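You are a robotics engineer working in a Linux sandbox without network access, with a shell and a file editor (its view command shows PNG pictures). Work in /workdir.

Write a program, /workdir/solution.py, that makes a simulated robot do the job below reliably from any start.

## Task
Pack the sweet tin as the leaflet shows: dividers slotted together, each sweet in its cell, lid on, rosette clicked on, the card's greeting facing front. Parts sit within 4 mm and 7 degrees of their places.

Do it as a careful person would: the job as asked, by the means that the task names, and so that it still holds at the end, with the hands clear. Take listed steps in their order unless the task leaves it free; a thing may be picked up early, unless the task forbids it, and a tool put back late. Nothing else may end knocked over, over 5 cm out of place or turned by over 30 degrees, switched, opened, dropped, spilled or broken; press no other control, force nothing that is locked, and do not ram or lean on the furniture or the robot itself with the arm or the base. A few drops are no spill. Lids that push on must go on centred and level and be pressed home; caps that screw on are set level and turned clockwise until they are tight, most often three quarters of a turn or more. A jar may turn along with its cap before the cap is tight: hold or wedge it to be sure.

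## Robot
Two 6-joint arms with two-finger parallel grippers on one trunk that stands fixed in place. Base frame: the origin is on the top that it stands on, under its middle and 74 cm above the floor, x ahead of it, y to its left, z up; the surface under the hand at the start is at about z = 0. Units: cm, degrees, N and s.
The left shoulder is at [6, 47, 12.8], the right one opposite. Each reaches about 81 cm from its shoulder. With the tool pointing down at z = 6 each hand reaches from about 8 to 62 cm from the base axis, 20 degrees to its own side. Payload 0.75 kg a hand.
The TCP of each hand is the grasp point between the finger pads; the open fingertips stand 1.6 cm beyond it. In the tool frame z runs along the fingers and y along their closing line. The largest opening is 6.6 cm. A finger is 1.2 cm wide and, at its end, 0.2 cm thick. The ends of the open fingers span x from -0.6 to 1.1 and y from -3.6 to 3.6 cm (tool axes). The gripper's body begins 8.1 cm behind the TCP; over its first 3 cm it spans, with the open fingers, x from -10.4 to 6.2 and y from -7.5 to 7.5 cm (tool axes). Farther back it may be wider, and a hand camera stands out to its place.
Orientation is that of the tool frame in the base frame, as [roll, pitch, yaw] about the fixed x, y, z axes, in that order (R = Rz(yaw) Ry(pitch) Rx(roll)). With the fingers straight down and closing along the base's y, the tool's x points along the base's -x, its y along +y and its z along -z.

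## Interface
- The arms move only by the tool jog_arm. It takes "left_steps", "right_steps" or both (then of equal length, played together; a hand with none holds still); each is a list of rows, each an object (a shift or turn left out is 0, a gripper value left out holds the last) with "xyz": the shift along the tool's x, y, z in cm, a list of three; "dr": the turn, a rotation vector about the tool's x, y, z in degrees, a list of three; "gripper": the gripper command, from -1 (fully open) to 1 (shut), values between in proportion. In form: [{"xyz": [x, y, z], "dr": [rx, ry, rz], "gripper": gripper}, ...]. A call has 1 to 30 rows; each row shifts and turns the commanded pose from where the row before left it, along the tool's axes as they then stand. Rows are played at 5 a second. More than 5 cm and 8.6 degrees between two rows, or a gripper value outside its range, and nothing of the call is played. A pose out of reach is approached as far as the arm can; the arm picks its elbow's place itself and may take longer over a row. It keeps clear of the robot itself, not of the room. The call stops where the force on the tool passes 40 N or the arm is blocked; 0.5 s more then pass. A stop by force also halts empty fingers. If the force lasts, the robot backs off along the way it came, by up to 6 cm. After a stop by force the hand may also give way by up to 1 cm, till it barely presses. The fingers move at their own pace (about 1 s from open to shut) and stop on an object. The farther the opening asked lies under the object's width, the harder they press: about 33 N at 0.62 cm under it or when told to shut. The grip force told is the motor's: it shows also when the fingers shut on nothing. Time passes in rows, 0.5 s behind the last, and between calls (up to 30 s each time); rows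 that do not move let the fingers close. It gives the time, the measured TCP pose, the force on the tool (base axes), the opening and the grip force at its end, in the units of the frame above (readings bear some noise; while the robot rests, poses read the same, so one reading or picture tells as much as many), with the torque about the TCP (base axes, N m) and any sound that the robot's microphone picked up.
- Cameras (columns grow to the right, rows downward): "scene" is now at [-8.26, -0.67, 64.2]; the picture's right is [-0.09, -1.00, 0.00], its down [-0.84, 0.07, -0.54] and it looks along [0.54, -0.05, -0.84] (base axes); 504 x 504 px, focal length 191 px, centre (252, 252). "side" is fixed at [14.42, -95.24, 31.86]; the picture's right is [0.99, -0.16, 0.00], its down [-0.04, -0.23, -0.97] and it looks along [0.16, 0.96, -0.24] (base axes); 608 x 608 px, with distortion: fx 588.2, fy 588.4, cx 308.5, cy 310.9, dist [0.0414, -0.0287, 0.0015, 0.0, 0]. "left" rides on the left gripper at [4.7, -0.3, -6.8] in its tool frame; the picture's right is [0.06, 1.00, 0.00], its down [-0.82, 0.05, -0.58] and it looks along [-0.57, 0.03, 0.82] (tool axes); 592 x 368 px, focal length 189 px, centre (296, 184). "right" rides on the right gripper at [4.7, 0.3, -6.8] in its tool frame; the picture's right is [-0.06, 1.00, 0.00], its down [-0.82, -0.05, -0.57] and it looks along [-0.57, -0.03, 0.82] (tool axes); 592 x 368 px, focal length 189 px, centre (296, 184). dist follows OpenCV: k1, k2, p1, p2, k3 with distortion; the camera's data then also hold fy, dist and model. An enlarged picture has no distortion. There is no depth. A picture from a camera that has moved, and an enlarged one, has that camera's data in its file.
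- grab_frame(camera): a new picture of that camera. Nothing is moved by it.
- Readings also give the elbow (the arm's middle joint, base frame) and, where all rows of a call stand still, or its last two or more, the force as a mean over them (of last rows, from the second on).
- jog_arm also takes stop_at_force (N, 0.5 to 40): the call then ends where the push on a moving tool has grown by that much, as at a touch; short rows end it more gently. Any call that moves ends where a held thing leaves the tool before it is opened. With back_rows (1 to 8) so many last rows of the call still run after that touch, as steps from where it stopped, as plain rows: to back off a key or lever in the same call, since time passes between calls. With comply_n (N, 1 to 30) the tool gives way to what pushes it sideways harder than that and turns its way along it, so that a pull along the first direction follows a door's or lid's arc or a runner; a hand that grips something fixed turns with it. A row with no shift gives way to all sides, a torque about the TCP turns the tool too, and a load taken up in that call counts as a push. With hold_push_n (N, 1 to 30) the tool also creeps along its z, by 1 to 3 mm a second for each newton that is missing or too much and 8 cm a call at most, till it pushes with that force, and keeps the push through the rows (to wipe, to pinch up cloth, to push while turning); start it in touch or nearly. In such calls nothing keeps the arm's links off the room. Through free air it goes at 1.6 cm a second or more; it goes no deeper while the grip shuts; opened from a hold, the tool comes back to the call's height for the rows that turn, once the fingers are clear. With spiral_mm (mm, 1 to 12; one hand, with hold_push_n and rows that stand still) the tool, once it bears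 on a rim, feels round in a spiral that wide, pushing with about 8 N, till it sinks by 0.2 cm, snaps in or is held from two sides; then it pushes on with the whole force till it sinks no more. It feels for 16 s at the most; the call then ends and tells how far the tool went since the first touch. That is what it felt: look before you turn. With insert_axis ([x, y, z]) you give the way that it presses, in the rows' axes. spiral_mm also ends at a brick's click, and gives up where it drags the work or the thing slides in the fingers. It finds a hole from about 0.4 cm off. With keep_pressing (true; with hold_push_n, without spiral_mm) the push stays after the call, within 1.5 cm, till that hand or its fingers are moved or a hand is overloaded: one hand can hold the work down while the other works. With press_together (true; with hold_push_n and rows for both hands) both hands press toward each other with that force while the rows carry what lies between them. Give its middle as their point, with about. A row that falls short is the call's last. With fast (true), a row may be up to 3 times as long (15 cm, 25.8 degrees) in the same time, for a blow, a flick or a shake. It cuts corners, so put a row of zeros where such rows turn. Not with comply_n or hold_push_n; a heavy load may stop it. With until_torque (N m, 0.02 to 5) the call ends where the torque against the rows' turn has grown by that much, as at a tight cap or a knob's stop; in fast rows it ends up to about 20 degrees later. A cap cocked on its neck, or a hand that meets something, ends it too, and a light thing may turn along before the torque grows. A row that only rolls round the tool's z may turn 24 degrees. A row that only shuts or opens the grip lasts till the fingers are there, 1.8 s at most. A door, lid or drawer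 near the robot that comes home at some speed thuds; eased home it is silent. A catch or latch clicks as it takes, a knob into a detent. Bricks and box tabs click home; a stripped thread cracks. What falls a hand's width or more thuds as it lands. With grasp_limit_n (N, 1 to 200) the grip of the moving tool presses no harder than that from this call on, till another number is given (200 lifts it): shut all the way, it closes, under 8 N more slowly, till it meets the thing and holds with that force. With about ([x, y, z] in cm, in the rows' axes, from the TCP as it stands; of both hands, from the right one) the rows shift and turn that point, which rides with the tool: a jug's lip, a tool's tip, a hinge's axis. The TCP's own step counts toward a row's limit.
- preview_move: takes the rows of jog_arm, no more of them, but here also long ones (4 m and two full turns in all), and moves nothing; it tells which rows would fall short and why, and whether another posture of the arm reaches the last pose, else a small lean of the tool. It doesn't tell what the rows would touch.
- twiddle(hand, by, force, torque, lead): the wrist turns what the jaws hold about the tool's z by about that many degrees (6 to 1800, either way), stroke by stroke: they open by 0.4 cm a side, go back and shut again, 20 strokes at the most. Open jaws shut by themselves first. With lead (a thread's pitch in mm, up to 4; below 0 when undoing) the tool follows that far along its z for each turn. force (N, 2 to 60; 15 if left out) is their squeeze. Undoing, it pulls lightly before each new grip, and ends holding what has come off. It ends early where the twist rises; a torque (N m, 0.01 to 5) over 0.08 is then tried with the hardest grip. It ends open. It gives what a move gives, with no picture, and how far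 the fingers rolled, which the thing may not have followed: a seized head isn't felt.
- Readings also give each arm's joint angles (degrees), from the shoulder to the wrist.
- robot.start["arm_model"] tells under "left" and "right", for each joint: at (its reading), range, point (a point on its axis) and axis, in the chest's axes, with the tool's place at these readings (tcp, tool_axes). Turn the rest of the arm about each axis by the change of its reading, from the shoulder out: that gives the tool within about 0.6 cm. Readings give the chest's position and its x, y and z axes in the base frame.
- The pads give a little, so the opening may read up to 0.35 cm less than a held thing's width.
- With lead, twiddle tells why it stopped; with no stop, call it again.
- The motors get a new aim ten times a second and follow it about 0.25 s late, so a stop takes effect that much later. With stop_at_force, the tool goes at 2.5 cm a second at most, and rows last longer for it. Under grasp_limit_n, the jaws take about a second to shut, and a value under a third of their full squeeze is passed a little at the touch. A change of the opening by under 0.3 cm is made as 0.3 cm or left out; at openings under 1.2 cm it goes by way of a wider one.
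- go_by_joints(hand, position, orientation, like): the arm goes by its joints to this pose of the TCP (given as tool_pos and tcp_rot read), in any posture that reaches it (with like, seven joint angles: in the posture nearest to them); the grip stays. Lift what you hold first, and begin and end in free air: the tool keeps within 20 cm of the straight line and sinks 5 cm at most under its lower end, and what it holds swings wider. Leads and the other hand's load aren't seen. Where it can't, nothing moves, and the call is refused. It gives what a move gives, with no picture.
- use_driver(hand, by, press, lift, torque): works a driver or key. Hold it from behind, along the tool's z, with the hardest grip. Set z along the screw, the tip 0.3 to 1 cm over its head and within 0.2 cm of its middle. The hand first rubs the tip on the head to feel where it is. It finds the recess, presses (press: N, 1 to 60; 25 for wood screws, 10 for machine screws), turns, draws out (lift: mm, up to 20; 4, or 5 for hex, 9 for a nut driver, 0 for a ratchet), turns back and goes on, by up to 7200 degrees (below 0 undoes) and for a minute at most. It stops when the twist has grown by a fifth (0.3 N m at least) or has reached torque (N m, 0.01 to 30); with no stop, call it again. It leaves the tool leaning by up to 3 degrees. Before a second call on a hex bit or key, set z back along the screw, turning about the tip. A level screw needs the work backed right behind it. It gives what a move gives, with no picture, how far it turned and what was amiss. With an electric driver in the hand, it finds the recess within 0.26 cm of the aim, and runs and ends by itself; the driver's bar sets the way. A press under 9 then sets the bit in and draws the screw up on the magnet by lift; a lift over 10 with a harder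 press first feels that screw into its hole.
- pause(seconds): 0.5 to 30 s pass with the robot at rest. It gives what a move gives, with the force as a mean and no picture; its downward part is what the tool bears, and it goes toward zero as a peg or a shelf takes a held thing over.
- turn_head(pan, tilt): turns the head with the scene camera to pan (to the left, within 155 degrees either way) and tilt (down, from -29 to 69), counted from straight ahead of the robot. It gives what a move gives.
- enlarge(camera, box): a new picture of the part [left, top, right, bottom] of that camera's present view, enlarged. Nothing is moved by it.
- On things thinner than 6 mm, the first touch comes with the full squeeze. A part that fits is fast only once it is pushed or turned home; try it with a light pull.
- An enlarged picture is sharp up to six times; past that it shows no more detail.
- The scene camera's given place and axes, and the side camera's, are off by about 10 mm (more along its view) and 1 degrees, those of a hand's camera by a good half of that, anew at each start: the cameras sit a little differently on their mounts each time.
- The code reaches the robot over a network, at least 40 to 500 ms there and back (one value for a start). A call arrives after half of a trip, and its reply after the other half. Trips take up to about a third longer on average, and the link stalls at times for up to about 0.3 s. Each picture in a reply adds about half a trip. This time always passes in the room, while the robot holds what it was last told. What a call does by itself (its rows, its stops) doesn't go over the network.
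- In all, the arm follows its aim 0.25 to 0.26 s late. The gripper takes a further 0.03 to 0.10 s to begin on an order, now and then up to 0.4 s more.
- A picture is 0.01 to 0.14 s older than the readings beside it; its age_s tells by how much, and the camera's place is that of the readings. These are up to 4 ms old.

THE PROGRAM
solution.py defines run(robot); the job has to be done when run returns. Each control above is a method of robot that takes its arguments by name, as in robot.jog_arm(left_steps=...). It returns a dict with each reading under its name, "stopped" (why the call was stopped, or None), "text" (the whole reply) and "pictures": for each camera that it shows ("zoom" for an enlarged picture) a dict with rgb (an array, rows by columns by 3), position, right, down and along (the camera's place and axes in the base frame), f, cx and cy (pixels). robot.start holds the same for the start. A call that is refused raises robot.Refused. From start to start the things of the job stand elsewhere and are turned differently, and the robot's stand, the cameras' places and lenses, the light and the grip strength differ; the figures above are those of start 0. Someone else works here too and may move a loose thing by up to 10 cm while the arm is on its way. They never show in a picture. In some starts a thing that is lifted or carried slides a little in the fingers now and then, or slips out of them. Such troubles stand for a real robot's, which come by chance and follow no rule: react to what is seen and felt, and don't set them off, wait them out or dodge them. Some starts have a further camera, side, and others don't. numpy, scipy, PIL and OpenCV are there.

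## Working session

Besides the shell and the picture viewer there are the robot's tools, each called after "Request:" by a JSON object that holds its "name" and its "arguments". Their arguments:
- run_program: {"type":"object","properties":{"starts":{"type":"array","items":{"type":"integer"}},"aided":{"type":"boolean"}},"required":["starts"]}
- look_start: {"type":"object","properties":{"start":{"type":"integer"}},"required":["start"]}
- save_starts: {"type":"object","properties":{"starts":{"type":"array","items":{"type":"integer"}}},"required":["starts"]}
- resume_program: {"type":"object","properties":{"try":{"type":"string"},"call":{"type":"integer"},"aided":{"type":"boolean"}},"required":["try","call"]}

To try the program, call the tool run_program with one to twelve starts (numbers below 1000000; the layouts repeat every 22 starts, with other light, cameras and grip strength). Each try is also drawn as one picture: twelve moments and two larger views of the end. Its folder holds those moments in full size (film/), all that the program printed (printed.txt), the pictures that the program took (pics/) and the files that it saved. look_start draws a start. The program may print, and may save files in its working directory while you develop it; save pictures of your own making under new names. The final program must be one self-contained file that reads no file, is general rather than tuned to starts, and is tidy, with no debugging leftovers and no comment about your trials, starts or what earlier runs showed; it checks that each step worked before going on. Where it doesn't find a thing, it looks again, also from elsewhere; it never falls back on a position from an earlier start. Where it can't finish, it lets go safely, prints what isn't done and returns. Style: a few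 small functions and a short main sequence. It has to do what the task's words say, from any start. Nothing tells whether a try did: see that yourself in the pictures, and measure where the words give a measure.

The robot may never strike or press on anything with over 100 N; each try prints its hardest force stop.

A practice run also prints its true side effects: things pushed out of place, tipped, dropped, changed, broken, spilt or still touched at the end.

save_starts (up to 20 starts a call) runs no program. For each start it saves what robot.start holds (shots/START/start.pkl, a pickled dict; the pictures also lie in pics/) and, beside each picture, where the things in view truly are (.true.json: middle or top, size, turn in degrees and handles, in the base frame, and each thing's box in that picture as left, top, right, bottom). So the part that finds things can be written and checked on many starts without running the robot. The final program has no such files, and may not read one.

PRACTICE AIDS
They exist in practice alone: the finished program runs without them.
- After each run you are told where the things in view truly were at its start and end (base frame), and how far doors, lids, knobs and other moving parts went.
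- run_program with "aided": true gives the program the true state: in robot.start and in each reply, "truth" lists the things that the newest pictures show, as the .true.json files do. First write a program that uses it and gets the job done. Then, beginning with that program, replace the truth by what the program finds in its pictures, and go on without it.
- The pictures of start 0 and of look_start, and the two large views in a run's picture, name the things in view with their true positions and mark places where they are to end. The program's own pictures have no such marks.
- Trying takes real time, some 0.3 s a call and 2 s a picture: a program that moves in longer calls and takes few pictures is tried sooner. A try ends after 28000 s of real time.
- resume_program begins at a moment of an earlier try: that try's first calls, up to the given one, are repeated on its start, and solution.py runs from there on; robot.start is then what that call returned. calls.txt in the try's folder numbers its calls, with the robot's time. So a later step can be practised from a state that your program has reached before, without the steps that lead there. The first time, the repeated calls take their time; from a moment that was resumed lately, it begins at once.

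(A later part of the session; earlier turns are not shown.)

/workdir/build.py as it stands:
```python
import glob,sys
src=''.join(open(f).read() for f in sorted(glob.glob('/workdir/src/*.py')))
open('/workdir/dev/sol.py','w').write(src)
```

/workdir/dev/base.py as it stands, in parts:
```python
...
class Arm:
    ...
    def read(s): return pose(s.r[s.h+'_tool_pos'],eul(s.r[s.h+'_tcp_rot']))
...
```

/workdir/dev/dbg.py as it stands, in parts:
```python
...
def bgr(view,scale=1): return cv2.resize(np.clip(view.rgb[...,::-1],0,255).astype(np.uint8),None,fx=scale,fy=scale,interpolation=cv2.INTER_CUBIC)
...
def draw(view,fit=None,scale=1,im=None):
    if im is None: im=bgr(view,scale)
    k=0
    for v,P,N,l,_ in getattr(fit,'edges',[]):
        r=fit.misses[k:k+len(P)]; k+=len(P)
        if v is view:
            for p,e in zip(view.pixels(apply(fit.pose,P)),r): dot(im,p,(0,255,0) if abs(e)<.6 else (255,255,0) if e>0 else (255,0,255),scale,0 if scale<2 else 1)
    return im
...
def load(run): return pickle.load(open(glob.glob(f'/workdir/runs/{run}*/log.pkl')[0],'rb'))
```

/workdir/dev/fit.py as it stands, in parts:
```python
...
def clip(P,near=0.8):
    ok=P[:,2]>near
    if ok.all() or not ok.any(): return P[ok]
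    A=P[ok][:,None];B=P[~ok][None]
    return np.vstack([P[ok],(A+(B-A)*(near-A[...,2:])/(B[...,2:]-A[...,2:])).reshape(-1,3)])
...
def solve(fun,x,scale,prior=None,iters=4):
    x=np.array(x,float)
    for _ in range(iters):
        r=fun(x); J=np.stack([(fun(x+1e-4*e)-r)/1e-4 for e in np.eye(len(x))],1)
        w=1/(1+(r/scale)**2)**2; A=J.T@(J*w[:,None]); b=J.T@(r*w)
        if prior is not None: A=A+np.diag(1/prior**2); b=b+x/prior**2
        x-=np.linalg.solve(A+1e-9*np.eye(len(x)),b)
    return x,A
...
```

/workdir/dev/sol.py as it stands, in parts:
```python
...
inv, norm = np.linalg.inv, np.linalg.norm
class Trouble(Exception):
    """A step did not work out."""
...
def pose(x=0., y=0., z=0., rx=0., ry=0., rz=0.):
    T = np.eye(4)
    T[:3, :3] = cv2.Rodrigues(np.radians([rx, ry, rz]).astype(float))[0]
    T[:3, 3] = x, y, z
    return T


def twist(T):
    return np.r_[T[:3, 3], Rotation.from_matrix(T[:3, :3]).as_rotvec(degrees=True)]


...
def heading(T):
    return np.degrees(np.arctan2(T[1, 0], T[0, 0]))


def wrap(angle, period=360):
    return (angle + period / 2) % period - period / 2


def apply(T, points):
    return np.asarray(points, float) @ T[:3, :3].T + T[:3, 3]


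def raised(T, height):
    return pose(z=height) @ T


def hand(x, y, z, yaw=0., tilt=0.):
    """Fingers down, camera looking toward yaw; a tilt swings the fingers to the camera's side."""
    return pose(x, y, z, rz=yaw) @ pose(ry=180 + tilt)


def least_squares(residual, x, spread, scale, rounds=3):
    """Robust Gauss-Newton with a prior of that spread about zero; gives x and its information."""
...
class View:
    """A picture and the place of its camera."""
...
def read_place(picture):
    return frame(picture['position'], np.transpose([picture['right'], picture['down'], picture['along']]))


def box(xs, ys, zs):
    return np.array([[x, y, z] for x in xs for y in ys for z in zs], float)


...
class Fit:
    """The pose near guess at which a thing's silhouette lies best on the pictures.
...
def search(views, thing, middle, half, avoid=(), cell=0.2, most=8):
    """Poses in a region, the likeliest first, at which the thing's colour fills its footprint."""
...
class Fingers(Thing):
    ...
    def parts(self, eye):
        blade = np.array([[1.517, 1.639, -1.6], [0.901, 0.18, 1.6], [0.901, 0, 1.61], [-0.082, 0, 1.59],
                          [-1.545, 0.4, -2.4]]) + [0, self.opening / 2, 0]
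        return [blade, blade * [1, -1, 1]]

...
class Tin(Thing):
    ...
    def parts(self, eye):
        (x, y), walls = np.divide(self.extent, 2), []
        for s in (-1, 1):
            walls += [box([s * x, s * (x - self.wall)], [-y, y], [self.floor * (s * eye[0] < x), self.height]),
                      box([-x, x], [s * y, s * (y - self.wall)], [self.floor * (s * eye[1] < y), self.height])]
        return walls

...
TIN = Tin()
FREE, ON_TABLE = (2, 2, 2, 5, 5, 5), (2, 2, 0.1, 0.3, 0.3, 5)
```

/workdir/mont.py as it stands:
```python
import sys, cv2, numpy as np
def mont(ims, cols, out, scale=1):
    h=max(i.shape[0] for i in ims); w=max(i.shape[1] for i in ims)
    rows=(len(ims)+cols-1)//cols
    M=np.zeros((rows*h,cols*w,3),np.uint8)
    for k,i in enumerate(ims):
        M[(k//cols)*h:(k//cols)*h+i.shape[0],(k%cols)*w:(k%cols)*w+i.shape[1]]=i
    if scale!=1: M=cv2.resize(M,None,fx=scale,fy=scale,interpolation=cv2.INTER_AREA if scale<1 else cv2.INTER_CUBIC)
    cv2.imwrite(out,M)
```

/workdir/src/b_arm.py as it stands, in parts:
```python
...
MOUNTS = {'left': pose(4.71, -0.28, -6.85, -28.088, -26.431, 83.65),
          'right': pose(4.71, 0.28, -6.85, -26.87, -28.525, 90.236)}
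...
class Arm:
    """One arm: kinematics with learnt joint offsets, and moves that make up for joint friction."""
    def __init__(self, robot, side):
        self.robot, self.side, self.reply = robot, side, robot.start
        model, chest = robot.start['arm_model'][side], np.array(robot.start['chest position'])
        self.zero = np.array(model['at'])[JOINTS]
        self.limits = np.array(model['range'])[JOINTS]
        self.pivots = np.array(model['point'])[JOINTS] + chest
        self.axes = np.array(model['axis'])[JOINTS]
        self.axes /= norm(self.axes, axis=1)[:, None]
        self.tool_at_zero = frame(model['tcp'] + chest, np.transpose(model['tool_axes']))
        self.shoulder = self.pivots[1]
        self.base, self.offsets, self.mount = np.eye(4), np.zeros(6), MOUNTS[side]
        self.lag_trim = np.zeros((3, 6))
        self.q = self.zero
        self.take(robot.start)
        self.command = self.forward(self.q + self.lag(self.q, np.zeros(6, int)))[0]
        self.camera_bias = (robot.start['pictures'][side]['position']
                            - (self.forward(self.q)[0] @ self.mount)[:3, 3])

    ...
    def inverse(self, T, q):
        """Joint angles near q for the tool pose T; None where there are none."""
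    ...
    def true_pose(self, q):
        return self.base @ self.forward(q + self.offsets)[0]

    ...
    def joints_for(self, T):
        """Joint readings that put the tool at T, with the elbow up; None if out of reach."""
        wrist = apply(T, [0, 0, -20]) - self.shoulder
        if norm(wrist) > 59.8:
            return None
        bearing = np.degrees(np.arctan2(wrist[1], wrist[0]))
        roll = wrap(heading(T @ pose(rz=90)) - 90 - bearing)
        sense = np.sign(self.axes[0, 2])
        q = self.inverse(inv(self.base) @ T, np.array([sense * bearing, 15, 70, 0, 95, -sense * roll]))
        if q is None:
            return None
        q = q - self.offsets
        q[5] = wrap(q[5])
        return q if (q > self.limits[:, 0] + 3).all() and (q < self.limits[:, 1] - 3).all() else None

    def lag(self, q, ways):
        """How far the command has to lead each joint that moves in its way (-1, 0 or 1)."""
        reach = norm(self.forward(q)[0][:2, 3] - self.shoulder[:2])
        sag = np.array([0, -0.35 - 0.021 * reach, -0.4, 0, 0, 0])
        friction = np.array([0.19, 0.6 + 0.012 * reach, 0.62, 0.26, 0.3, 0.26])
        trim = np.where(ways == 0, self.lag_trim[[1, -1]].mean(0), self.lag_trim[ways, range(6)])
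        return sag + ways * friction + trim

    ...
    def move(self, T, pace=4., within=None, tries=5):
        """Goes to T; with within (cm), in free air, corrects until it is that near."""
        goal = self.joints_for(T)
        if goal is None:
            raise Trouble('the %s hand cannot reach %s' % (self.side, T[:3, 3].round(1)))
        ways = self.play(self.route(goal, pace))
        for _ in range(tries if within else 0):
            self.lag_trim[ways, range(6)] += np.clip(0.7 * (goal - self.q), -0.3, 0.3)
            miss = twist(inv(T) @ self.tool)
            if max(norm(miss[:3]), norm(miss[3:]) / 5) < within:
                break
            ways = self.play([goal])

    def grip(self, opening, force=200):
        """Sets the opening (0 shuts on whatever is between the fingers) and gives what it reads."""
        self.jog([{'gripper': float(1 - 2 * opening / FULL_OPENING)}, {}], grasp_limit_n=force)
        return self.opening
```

```bash
cd /workdir; cat > src/e_cameras.py <<'E'


# ---------------------------------------------------------------- cameras and their calibration

class Camera:
    """The head's camera or, with arm, that hand's."""

    def __init__(self, robot, arm=None):
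        self.robot, self.arm, self.name = robot, arm, arm.side if arm else 'scene'
        self.levelling, self.wide = np.eye(4), None

    def view(self, picture):
        place, arm = read_place(picture), self.arm
        if arm is None:
            return View(picture, self.levelling @ place)
        q = arm.inverse(pose(*-arm.camera_bias) @ place @ inv(MOUNTS[arm.side]), arm.q)
        arm.q = arm.q if q is None else q
        return View(picture, arm.tool @ arm.mount)

    def look(self):
        self.wide = self.view(self.robot.grab_frame(camera=self.name)['pictures'][self.name])
        return self.wide

    def zoom(self, points):
        """An enlarged picture that takes in these points, as they lay in the last wide one."""
        pixels, size = self.wide.pixels(points), self.wide.size
        low, high = np.clip(pixels.min(0), 0, size), np.clip(pixels.max(0), 0, size)
        span = np.round(size * np.clip(((high - low) / size).max(), 1 / 6, 0.9))
        corner = np.clip(np.round((low + high - span) / 2), 0, size - span)
        reply = self.robot.enlarge(camera=self.name, box=np.r_[corner, corner + span].astype(int).tolist())
        return self.view(reply['pictures']['zoom'])

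    def zoom_on(self, thing, T, margin=2.):
        corners = np.vstack(thing.parts(np.zeros(3)))
        return self.zoom(apply(T, box(*np.c_[corners.min(0) - margin, corners.max(0) + margin])))


def best_fit(views, thing, guesses, spread, slack=1., covers=()):
    fits = [Fit(views, thing, guess, spread, slack, covers) for guess in guesses]
    return max(fits, key=lambda fit: fit.quality * min(fit.seen, 40), default=None)


def on_table(T):
    return pose(T[0, 3], T[1, 3], rz=heading(T))


def fit_mount(arm):
    """Finds how the camera sits on the hand from the outline of the fingers."""
    fingers, tool = Fingers(arm.grip(4.3)), np.eye(4)
    views = [arm.camera.look(), arm.camera.zoom(apply(arm.tool, box([-1, 3], [-5, 5], [-1, 2])))]
    for view in views:
        view.place = MOUNTS[arm.side]
    guesses = [tool] + [pose(*0.6 * step) for step in np.r_[np.eye(3), -np.eye(3)]]
    fit = best_fit(views, fingers, guesses, (0.5, 0.5, 0.5, 0.12, 0.12, 0.12))
    if fit.quality < 0.7:
        raise Trouble('the %s fingers are not to be made out' % arm.side)
    arm.mount = inv(fit.pose) @ MOUNTS[arm.side]


def fit_joint_offsets(arm, tin, sightings):
    """Sets the arm's base and joint offsets so that it sees the tin where it is, from every posture."""
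    mount = arm.mount

    def misses(x):
        arm.base = pose(*arm.shoulder) @ pose(x[0], x[1], x[2], rz=x[3]) @ pose(*-arm.shoulder)
        arm.offsets, arm.mount = np.r_[0, x[4:9]], pose(*x[9:]) @ mount
        return np.concatenate([twist(inv(tin) @ arm.true_pose(q) @ arm.mount @ seen) / np.hypot(doubt, floor)
                               for q, seen, doubt in sightings])

    floor = np.array([0.05, 0.05, 0.05, 0.15, 0.15, 0.15])
    spread = np.array([1.5, 1.5, 0.15, 2, 1.5, 1.5, 3, 2, 2, 0.04, 0.04, 0.04, 0.15, 0.15, 0.15])
    x = least_squares(misses, np.zeros(15), spread, 1e3)[0]
    return misses(least_squares(misses, x, spread, 4.)[0])
E
python - <<'E'
s=open('/workdir/src/b_arm.py').read()
s=s.replace("""        self.lag_trim = np.zeros((3, 6))
""","""        self.lag_trim, self.camera = np.zeros((3, 6)), Camera(robot, self)
""")
s=s.replace("""        wrist = apply(T, [0, 0, -20]) - self.shoulder
""","""        T = inv(self.base) @ T
        wrist = apply(T, [0, 0, -20]) - self.shoulder
""").replace("q = self.inverse(inv(self.base) @ T, np.array([sense","q = self.inverse(T, np.array([sense")
s=s.replace("[0.19, 0.6 + 0.012 * reach, 0.62, 0.26, 0.3, 0.26]","[0.13, 0.5 + 0.011 * reach, 0.45, 0.2, 0.22, 0.2]").replace("np.clip(0.7 * (goal - self.q), -0.3, 0.3)","np.clip(0.5 * (goal - self.q), -0.2, 0.2)")
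open('/workdir/src/b_arm.py','w').write(s)
E
cat > dev/exp.py <<'E'
from dbg import *
def main(robot):
    L=Arm(robot,'left'); R=Arm(robot,'right'); S=Camera(robot)
    park={L:hand(28,36,22,-20),R:hand(28,-36,22,20)}
    for A in park: A.move(park[A])
    robot.turn_head(pan=0,tilt=58)
    def find_tin(spread=ON_TABLE):
        c=search([S.look()],TIN,(30,0),(22,25),cell=.3)
        return Fit([S.zoom_on(TIN,c[0])],TIN,c[0],spread,1.5)
    f=find_tin(FREE); S.levelling=on_table(f.pose)@inv(f.pose); tin=on_table(f.pose)
    print('tin',twist(tin),f.quality)
    def calibrate(A,tin,poses):
        sight=[]
        for T in poses:
            if A.joints_for(T) is None: print('unreach',T[:3,3]); continue
            A.move(T); v=A.camera.look()
            c=[g@pose(rz=wrap(heading(tin)-heading(g))-wrap(heading(tin)-heading(g),180)) for g in search([v],TIN,tin[:2,3],(6,6),cell=.3,most=2)]
            f=best_fit([v],TIN,[tin]+c,FREE,2.)
            print(' sight',twist(inv(tin)@f.pose),round(f.quality,2),f.seen,f.doubt)
            cv2.imwrite(f'cal_{A.side}_{len(robot.log)}.png',draw(v,f))
            sight.append((A.q,inv(v.place)@f.pose,f.doubt))
            m=A.mount; r=fit_joint_offsets(A,tin,sight); mm=A.mount; A.mount=m
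        A.mount=mm
        print(A.side,twist(pose(*-A.shoulder)@A.base@pose(*A.shoulder)),A.offsets,twist(A.mount@inv(m))); print(r.reshape(-1,6))
    A,s=(L,1) if tin[1,3]>0 else (R,-1)
    x,y=tin[:2,3]
    A.move(hand(x-12,y+s*8,14,-s*50)); fit_mount(A); print('mount',twist(inv(MOUNTS[A.side])@A.mount)); A.grip(6.6)
    calibrate(A,tin,[hand(x-12,y+s*8,14,-s*50),hand(x-8,y+s*8,13,-s*90)])
    A.grip(3.5)
    G=hand(0,0,3.6,-s*90); up=pose(x,y,rz=wrap(heading(tin),90))@pose(x=-8.4 if abs(wrap(heading(tin),180))>45 else -11.15)@G
    A.move(raised(up,5)); A.move(up,2); print('grip',A.grip(0))
    goal=pose(21-8.4,float(np.clip(0,y-1,y+1)))@G
    for t in (.33,.66,1): A.move(raised(up@pose(*twist(inv(up)@goal)*t),.1),2)
    A.grip(3.5); A.move(raised(goal,10)); A.move(park[A])
    f=find_tin(); tin=on_table(f.pose); print('tin',twist(f.pose),f.quality)
    x,y=tin[:2,3]
    for A,s in ((L,1),(R,-1)):
        A.move(hand(x,y+s*6,12,-s*90)); fit_mount(A); A.grip(6.6); print('mount',twist(inv(MOUNTS[A.side])@A.mount))
        calibrate(A,tin,[hand(x,y+s*6,12,-s*90),hand(x+2,y+s*12,15,-s*100,-10),hand(x-4,y+s*5,11,0),hand(x,y-s*2,12,s*60,20),hand(x+6,y+s*6,11,-s*170,10)])
        if A is L:
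            shots=[(hand(x,y+6,8,90,0),(x+2.75,y+11,2)),(hand(x-2,y+6,8,70,0),(x+2.75,y+11,2)),(hand(x+2.75,y+13,9,-90,10),(x+2.75,y+11,2)),(hand(36,24,8,0,-10),(43,25.5,1.6)),(hand(38,19,8,0,-10),(43,15.5,1.6)),(hand(43,20,9,-90,20),(43,25.5,1.6))]
        else:
            shots=[(hand(14,-27,8,0,-10),(20.2,-30,1.6)),(hand(14,-22,8,0,-10),(20.2,-20,1.6)),(hand(33,-31,9,0,-10),(40,-31,2)),(hand(40,-26,9,-90,-10),(40,-31,2)),(hand(40,-31,8,0,0),(46,-31,2)),(hand(45,-36,8,90,0),(46,-31,2)),
                   (hand(28,-25,8,0,0),(31,-21,1)),(hand(21,-41,8,0,-10),(26,-42,1)),(hand(26,-37,8,-90,-10),(26,-42,1)),(hand(26,-42,9,0,20),(26,-42,1)),(hand(14,-39,10,0,-10),(20,-42,2)),(hand(20,-35,10,-90,0),(20,-42,2))]
        out=[]
        for T,p in shots:
            if A.joints_for(T) is None: print('unreach',T[:3,3]); continue
            A.move(raised(A.tool,max(0,11-A.tool[2,3]))); A.move(raised(T,2)); A.move(T); out.append((A.camera.look(),A.camera.zoom(p+box(*[[-3,3]]*2,[-1.5,1.5]))))
        pickle.dump((tin,out),open(f'shots_{A.side}.pkl','wb'))
        A.move(raised(A.tool,5)); A.move(park[A])
    S.look(); pickle.dump([S.zoom(p+box(*[[-9,9]]*2,[0])) for p in np.array([(40,-31,0),(24,-36,0),(x,y,0)])],open('shots_scene.pkl','wb'))
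E
python build.py
```

```text
(no output)
```

Request:
{"name": "run_program", "arguments": {"starts": [7]}}

```text
start 7: the program ran to its end; ended at 292 s after 159 calls; force stops 0; side effects: none; picture: runs/011_start7/film.png
truly, at the start (base frame, cm): sweet tin middle [37.0, -2.5, 2.3], turned -91.0 degrees; long divider middle [42.8, 25.5, 1.6], turned -90.0 degrees; long divider middle [46.3, 25.5, 1.6], turned -90.0 degrees; short divider middle [20.3, -28.0, 1.6], turned -90.0 degrees; short divider middle [23.7, -28.0, 1.6], turned -90.0 degrees; short divider middle [27.1, -28.0, 1.6], turned -90.0 degrees; carrot barfi middle [9.9, 30.8, 1.7], turned -36.0 degrees; pista peda middle [21.8, 22.0, 2.1], turned 4.0 degrees; coconut laddoo middle [21.8, 15.0, 2.1], turned 98.0 degrees; carrot barfi middle [15.4, 23.7, 1.7], turned 101.0 degrees; besan laddoo middle [24.8, 31.0, 2.1], turned -8.0 degrees; carrot barfi middle [35.8, 36.0, 2.1], turned 51.0 degrees; besan laddoo middle [26.2, 37.1, 2.1], turned -172.0 degrees; pista peda middle [28.8, 22.0, 2.1], turned -121.0 degrees; coconut laddoo middle [28.8, 15.0, 2.1], turned 4.0 degrees; besan laddoo middle [35.8, 29.0, 2.1], turned 98.0 degrees
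truly, at the end (base frame, cm): sweet tin middle [19.9, -1.7, 2.3], turned -91.0 degrees; long divider middle [42.8, 25.5, 1.6], turned -90.0 degrees; long divider middle [46.3, 25.5, 1.6], turned -90.0 degrees; short divider middle [20.3, -28.0, 1.6], turned -90.0 degrees; short divider middle [23.7, -28.0, 1.6], turned -90.0 degrees; short divider middle [27.1, -28.0, 1.6], turned -90.0 degrees; carrot barfi middle [9.9, 30.8, 1.7], turned -36.0 degrees; pista peda middle [21.8, 22.0, 2.1], turned 4.0 degrees; coconut laddoo middle [21.8, 15.0, 2.1], turned 98.0 degrees; carrot barfi middle [15.4, 23.7, 1.7], turned 101.0 degrees; besan laddoo middle [24.8, 31.0, 2.1], turned -8.0 degrees; carrot barfi middle [35.8, 36.0, 2.1], turned 51.0 degrees; besan laddoo middle [26.2, 37.1, 2.1], turned -172.0 degrees; pista peda middle [28.8, 22.0, 2.1], turned -121.0 degrees; coconut laddoo middle [28.8, 15.0, 2.1], turned 4.0 degrees; besan laddoo middle [35.8, 29.0, 2.1], turned 98.0 degrees
tin [38.55 -1.72  0.    0.    0.   89.95] 0.8
mount [ 0.3   0.45  0.05 -0.09 -0.36  0.32]
 sight [-2.04  0.23  0.42 -2.66  3.86 -0.33] 0.9 222 [0.02 0.04 0.05 0.17 0.22 0.15]
 sight [ 0.02 -0.12  0.02 -0.45  0.03  0.17] 0.92 316 [0.02 0.02 0.03 0.22 0.12 0.08]
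right [ 1.09 -0.01 -0.02  0.    0.   -1.01] [ 0.    0.49 -0.04  4.42 -2.22 -2.23] [-0.01  0.    0.   -0.04 -0.09 -0.01]
[[ 0.06  0.73 -0.01  0.51  0.22 -0.57]
 [-0.06 -0.59  0.06 -0.73  0.07  0.43]]
grip 0.26
tin [21.65 -0.93  0.68  1.18  2.   88.7 ] 0.8729372937293729
mount [ 0.    0.02 -0.86 -0.05 -0.14 -0.1 ]
 sight [-2.1   2.96  1.19  1.53  3.79 -0.02] 0.96 305 [0.01 0.01 0.01 0.22 0.08 0.08]
 sight [-0.09 -0.03  0.01  0.09  0.49  0.15] 0.95 242 [0.03 0.01 0.03 0.28 0.12 0.11]
 sight [-0.14 -0.   -0.07  0.2   0.48 -0.05] 0.95 350 [0.02 0.01 0.01 0.12 0.21 0.06]
 sight [-0.13 -0.07  0.11  0.35 -0.22  0.08] 0.95 399 [0.01 0.01 0.01 0.17 0.11 0.06]
 sight [ 0.04 -0.05 -0.05  0.21  0.34  0.15] 0.89 290 [0.01 0.01 0.02 0.13 0.18 0.09]
left [ 1.84  0.22  0.01  0.    0.   -0.15] [ 0.    0.77  0.02 -3.48  2.23  0.9 ] [-0.05  0.02 -0.01  0.08 -0.02 -0.01]
[[ 0.4   0.14  0.21 -1.73 -1.42 -0.31]
 [ 0.13 -0.24 -0.1   0.06  0.51 -0.07]
 [-0.05  0.5  -0.44 -0.48  1.73 -0.5 ]
 [-0.67 -0.41  1.11  0.52 -0.95  0.33]
 [ 0.18  0.05 -0.73  0.86  1.1   0.71]]
mount [ 0.28  0.45  0.05 -0.11 -0.26  0.3 ]
 sight [-0.03  0.22  0.05 -0.3  -0.04  0.44] 0.76 486 [0.01 0.01 0.01 0.19 0.07 0.05]
 sight [ 0.07 -0.21 -0.15  0.63 -0.39  0.05] 0.89 272 [0.02 0.01 0.03 0.26 0.11 0.1 ]
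 sight [ 0.11  0.15  0.03  0.55 -0.01 -0.06] 0.94 541 [0.01 0.01 0.01 0.09 0.15 0.03]
 sight [-0.03 -0.02 -0.01  0.05  0.03 -0.02] 0.94 420 [0.01 0.01 0.01 0.15 0.11 0.06]
 sight [-0.11 -0.05 -0.05 -0.11 -0.38 -0.09] 0.89 333 [0.01 0.01 0.02 0.11 0.16 0.08]
right [ 0.87  0.31 -0.03  0.    0.   -1.5 ] [ 0.    0.5  -0.11  4.17 -1.84 -2.2 ] [-0.02 -0.01  0.   -0.11 -0.15 -0.01]
[[ 0.18  0.15  0.8  -1.27  1.23  0.04]
 [ 0.36 -1.6  -3.23  1.12 -0.97  0.62]
 [ 0.76  0.76  0.89  1.13 -0.1   0.04]
 [-0.18  0.28  0.48 -0.19  0.89 -0.25]
 [-1.26  0.02 -0.82  0.12 -1.25 -0.36]]
```

```bash
cd /workdir; cat > t12.py <<'E'
import sys; sys.path.insert(0,'dev')
from dbg import *
log=load('011'); P=[r['pictures']['zoom'] for n,k,r,_ in log if n=='enlarge' and k['camera']=='scene']
ims=[]
for p,g in zip(P,[pose(38.5,-1.7,rz=90),pose(21.6,-.9,rz=89)]):
    v=View(p,read_place(p)); f=Fit([v],TIN,g,FREE,1.5); print(twist(f.pose),f.quality,f.doubt); ims.append(draw(v,f,2)[150:900,:])
mont(ims,2,'v/a.png',.8)
E
python t12.py
```

```text
[38.55 -1.72  0.42 -1.5  -2.8  89.91] 0.8051948051948052 [0.01 0.03 0.04 0.06 0.1  0.07]
[21.63 -0.93  0.32 -0.27 -0.78 88.69] 0.8762376237623762 [0.01 0.01 0.03 0.05 0.09 0.04]
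```

View /workdir/v/a.png

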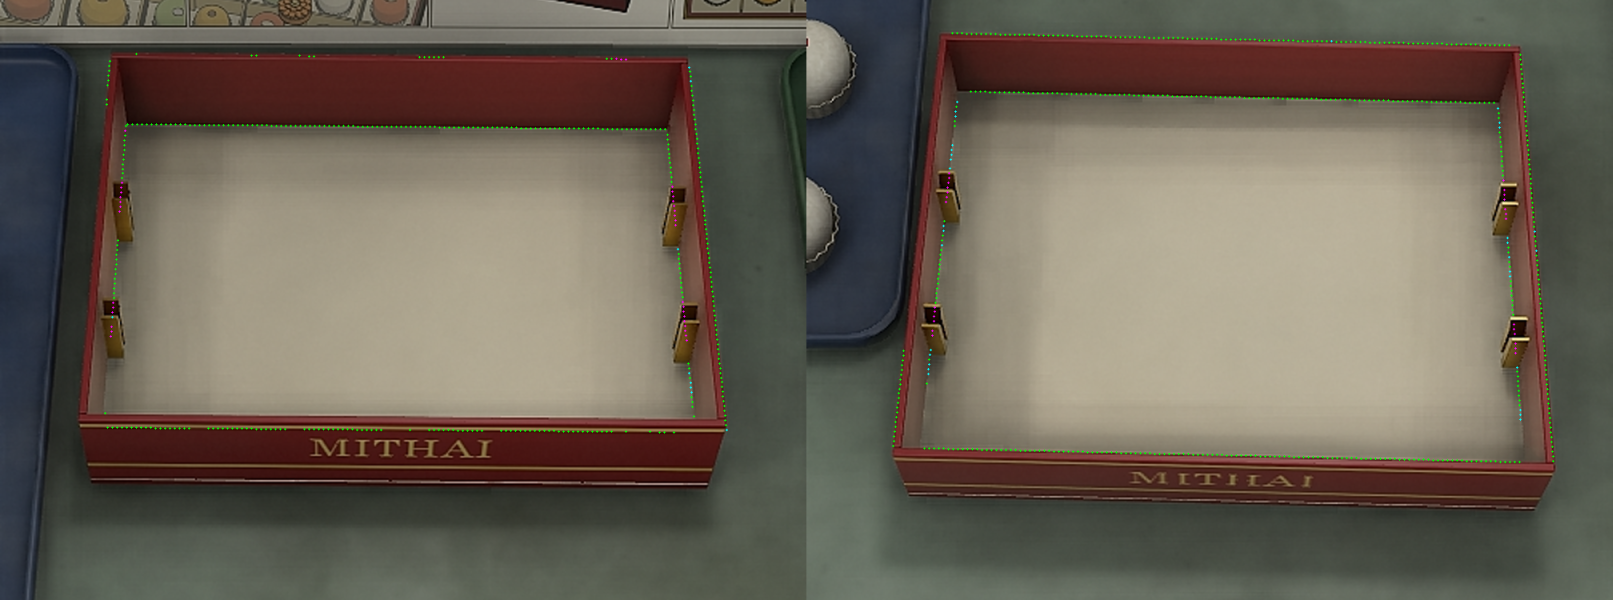

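```bash
cd /workdir
cat > t13.py <<'E'
import sys; sys.path.insert(0,'dev')
from dbg import *
tin,out=pickle.load(open('runs/011_start7/shots_left.pkl','rb'))
print(len(out)); mont([cv2.convertScaleAbs(bgr(z),alpha=1.3) for w,z in out],2,'v/a.png',1.25)
tin,out=pickle.load(open('runs/011_start7/shots_right.pkl','rb'))
print(len(out)); mont([cv2.convertScaleAbs(bgr(z),alpha=1.3) for w,z in out],3,'v/b.png',.88)
E
python t13.py
```

```text
6
12
```

View /workdir/v/a.png

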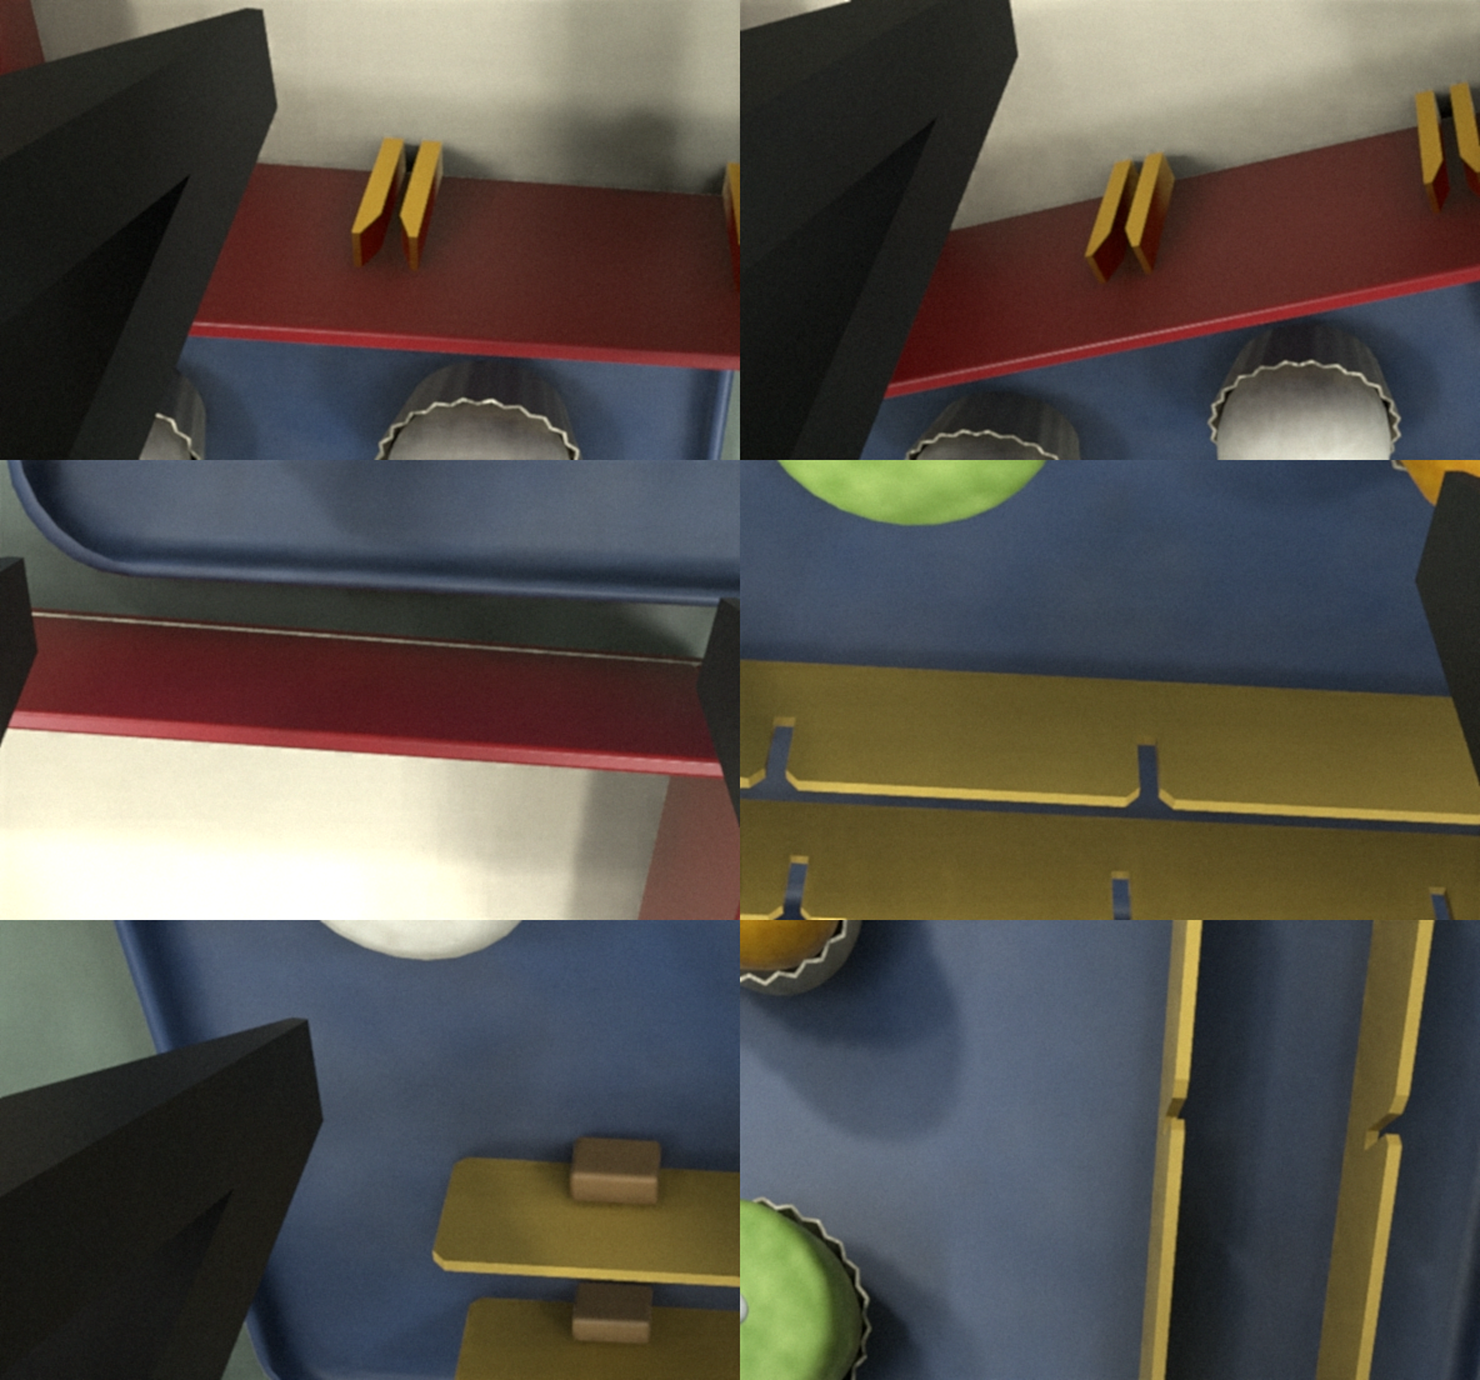

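View /workdir/v/b.png

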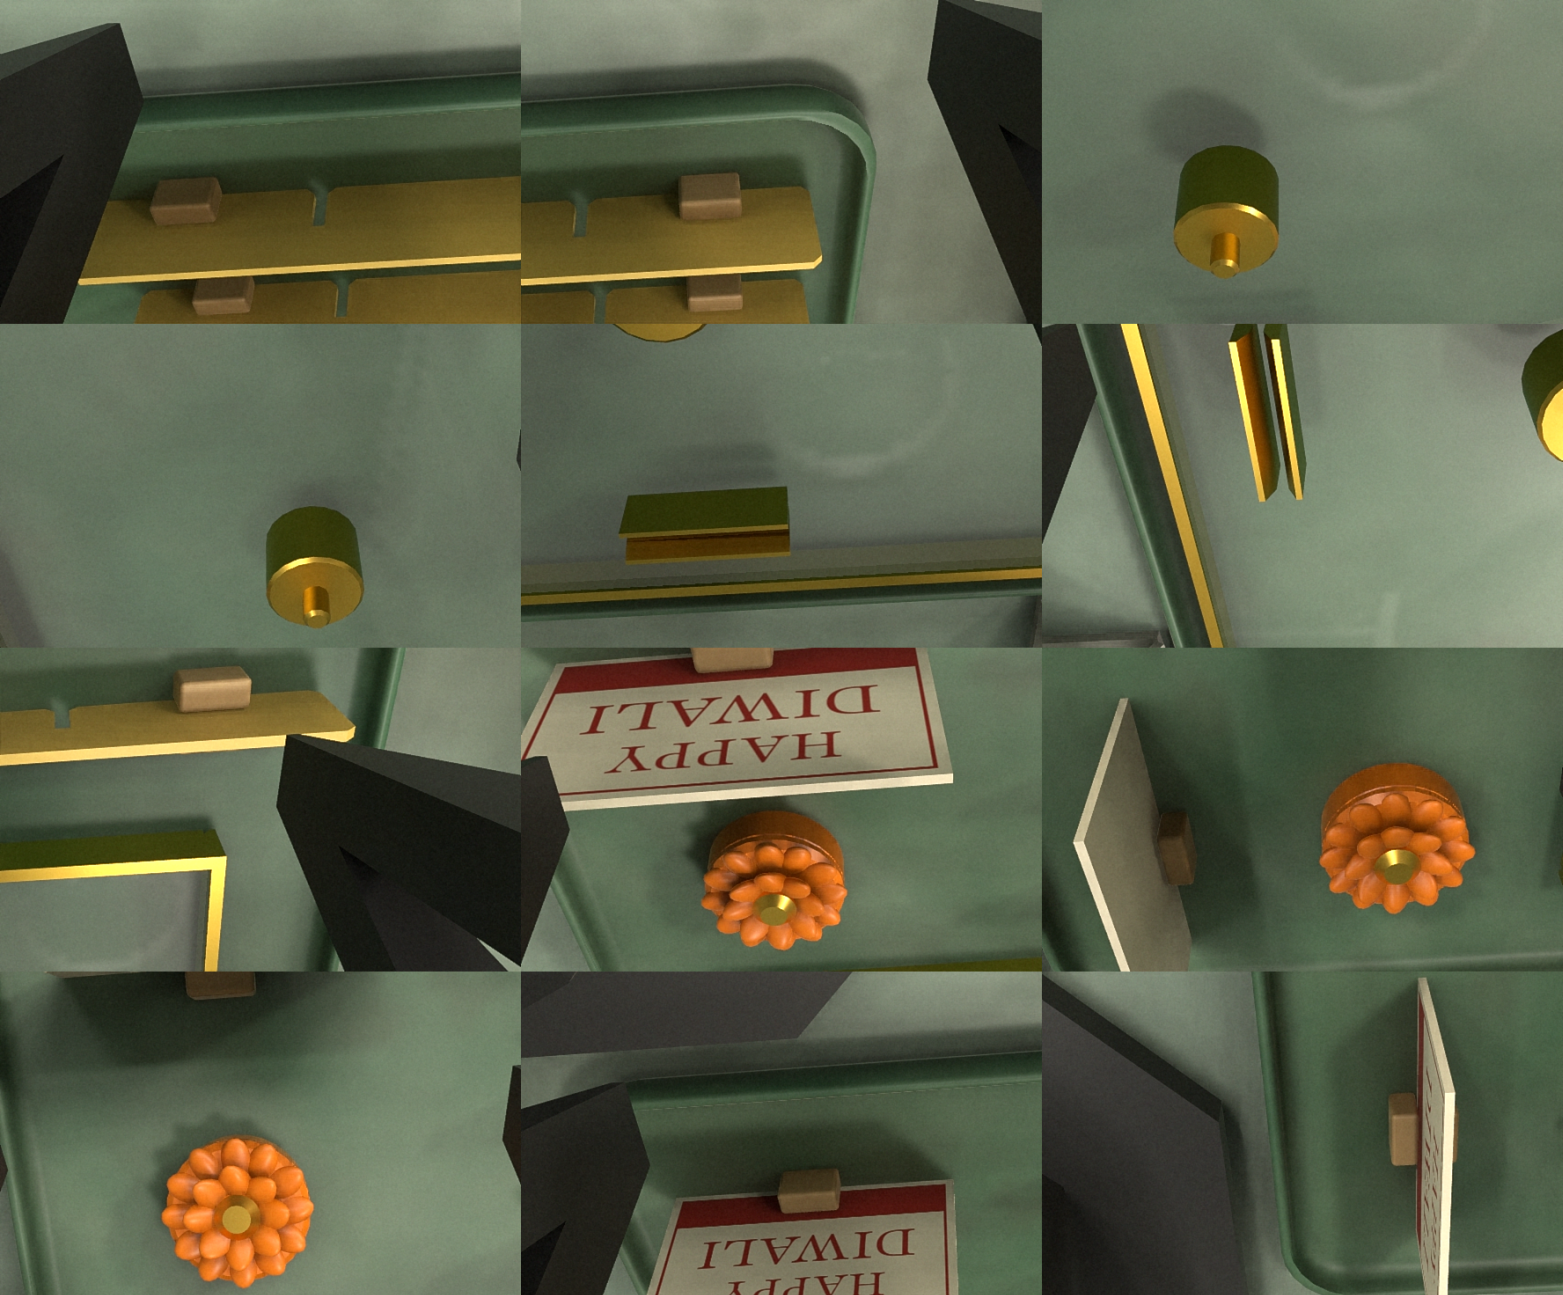

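```bash
cd /workdir; cat > t14.py <<'E'
import sys; sys.path.insert(0,'dev')
from dbg import *
tin,Ls=pickle.load(open('runs/011_start7/shots_left.pkl','rb')); _,Rs=pickle.load(open('runs/011_start7/shots_right.pkl','rb'))
def ray(side,u,v):
    s,cols,out=(1.25,2,Ls) if side=='L' else (.88,3,Rs)
    u=(u+.5)/s-.5; v=(v+.5)/s-.5; k=int(u//592)+cols*int(v//368); V=out[k][1]
    d=np.r_[(np.array([u%592,v%368])-V.centre)/V.f,1]; return V.place[:3,3],V.place[:3,:3]@d/norm(d)
def on(side,pts,ax,val,F=np.eye(4)):
    o=[]
    for p in pts:
        a,d=ray(side,*p); a=apply(inv(F),a); d=F[:3,:3].T@d; o.append(a+d*(val-a[ax])/d[ax])
    return np.array(o)
def tri(side,*pts):
    A=0;b=0
    for p in pts:
        a,d=ray(side,*p); M=np.eye(3)-np.outer(d,d); A=A+M; b=b+M@a
    X=np.linalg.solve(A,b); return X
B=on('L',[(385,139),(405,139),(420,142),(441,142),(1117,162),(1135,160),(1149,154),(1167,153),(500,178)],2,.2,tin); print('guide bottom',B)
print('guide front',on('L',[(383,216),(360,234),(352,234),(400,217),(411,237),(419,237)],0,B[:4,0].mean(),tin))
B=on('L',[(800,663),(1440,695)],2,.4); print(B)
print('long notch',on('L',[(1139,739),(1157,739),(1139,788),(1159,789),(1125,799),(1174,802),(777,718),(795,718),(1000,792)],0,B[:,0].mean()))
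B=on('L',[(470,1158),(720,1171)],2,.4); print(B)
print('long end',on('L',[(470,1158),(456,1164),(434,1251),(444,1262),(572,1175),(657,1178)],0,B[:,0].mean()))
B=on('R',[(530,203),(790,186)],2,.4); print(B)
print('short',on('R',[(566,201),(574,207),(585,206),(594,199),(575,232),(586,232),(795,186),(806,192),(822,256),(816,263),(680,197),(741,195)],0,B[:,0].mean()))
k=tri('R',(1225,268),(317,620)); print('pin top',k); k2=tri('R',(1226,241),(315,593)); print('knob top',k2)
print('knob rim',on('R',[(1174,240),(1279,240),(1212,241),(1240,241),(267,590),(364,590)],2,k2[2]))
print('knob base',on('R',[(1228,146)],0,k2[0]-1.1),on('R',[(312,507)],1,k2[1]+1.1))
print('slot',tri('R',(627,563),(1229,343)),tri('R',(789,554),(1259,501)),tri('R',(619,536),(1280,338)),tri('R',(789,527),(1304,498)), tri('R',(787,487),(1306,463)))
r=tri('R',(774,911),(1395,870),(236,1219)); print('rosette top',r)
print('ros',on('R',[(162,1215),(314,1212),(236,1137),(240,1288)],2,r[2]-.7),on('R',[(777,812),(1392,763)],2,.4))
print('card',tri('R',(953,781),(1085,846)),tri('R',(953,773),(1074,843)),tri('R',(677,1199),(1418,1040)))
print('lid corner',[on('R',[(226,857),(211,868),(215,830)],2,z) for z in (.4,1.2,1.4)])
V=pickle.load(open('runs/011_start7/shots_scene.pkl','rb'))
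mont([cv2.convertScaleAbs(bgr(v),alpha=1.4) for v in V[:2]],2,'v/a.png',1.5)
E
python t14.py
```

```text
guide bottom [[10.41 -3.11  0.2 ]
 [10.39 -2.79  0.2 ]
 [10.42 -2.56  0.2 ]
 [10.39 -2.22  0.2 ]
 [10.41 -3.11  0.2 ]
 [10.45 -2.78  0.2 ]
 [10.39 -2.49  0.2 ]
 [10.46 -2.17  0.2 ]
 [11.   -1.27  0.2 ]]
guide front [[10.4  -2.78  2.33]
 [10.4  -3.02  2.8 ]
 [10.4  -3.13  2.81]
 [10.4  -2.54  2.32]
 [10.4  -2.31  2.79]
 [10.4  -2.2   2.78]]
[[43.61 21.24  0.4 ]
 [43.62 31.17  0.4 ]]
long notch [[43.62 26.38  1.64]
 [43.62 26.65  1.62]
 [43.62 26.33  2.59]
 [43.62 26.61  2.59]
 [43.62 26.11  2.8 ]
 [43.62 26.81  2.82]
 [43.62 21.05  1.56]
 [43.62 21.31  1.55]
 [43.62 24.35  2.78]]
[[43.74 16.05  0.4 ]
 [43.73 20.11  0.4 ]]
long end [[43.74 16.05  0.4 ]
 [43.74 15.85  0.57]
 [43.74 15.82  2.54]
 [43.74 16.01  2.76]
 [43.74 17.72  0.69]
 [43.74 19.09  0.65]]
[[ 21.72 -25.53   0.4 ]
 [ 21.65 -19.38   0.4 ]]
short [[ 21.68 -24.66   0.44]
 [ 21.68 -24.46   0.66]
 [ 21.68 -24.2    0.64]
 [ 21.68 -24.     0.42]
 [ 21.68 -24.38   1.47]
 [ 21.68 -24.13   1.49]
 [ 21.68 -19.26   0.38]
 [ 21.68 -19.03   0.6 ]
 [ 21.68 -18.96   2.6 ]
 [ 21.68 -19.11   2.79]
 [ 21.68 -21.96   0.52]
 [ 21.68 -20.54   0.57]]
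pin top [ 40.81 -32.87   3.79]
knob top [ 40.82 -32.88   3.01]
knob rim [[ 40.7  -33.95   3.01]
 [ 40.87 -31.77   3.01]
 [ 40.79 -33.17   3.01]
 [ 40.83 -32.58   3.01]
 [ 39.76 -32.71   3.01]
 [ 41.92 -32.88   3.01]]
knob base [[ 39.72 -32.79   1.25]] [[ 40.87 -31.78   1.34]]
slot [ 47.36 -34.75   2.41] [ 47.33 -31.17   2.38] [ 46.45 -34.78   2.49] [ 46.43 -31.16   2.44] [ 46.44 -31.18   1.1 ]
rosette top [ 27.69 -42.8    1.83]
ros [[ 27.58 -44.56   1.13]
 [ 27.7  -41.16   1.13]
 [ 25.95 -42.77   1.13]
 [ 29.38 -42.94   1.13]] [[ 26.07 -42.56   0.4 ]
 [ 27.76 -41.01   0.4 ]]
card [ 22.51 -39.25   4.7 ] [ 22.36 -39.23   4.67] [ 23.14 -44.58  -1.93]
lid corner [array([[ 32.37, -20.88,   0.4 ],
       [ 32.65, -21.22,   0.4 ],
       [ 31.63, -21.2 ,   0.4 ]]), array([[ 31.9 , -21.08,   1.2 ],
       [ 32.17, -21.4 ,   1.2 ],
       [ 31.2 , -21.38,   1.2 ]]), array([[ 31.78, -21.13,   1.4 ],
       [ 32.04, -21.44,   1.4 ],
       [ 31.09, -21.42,   1.4 ]])]
```

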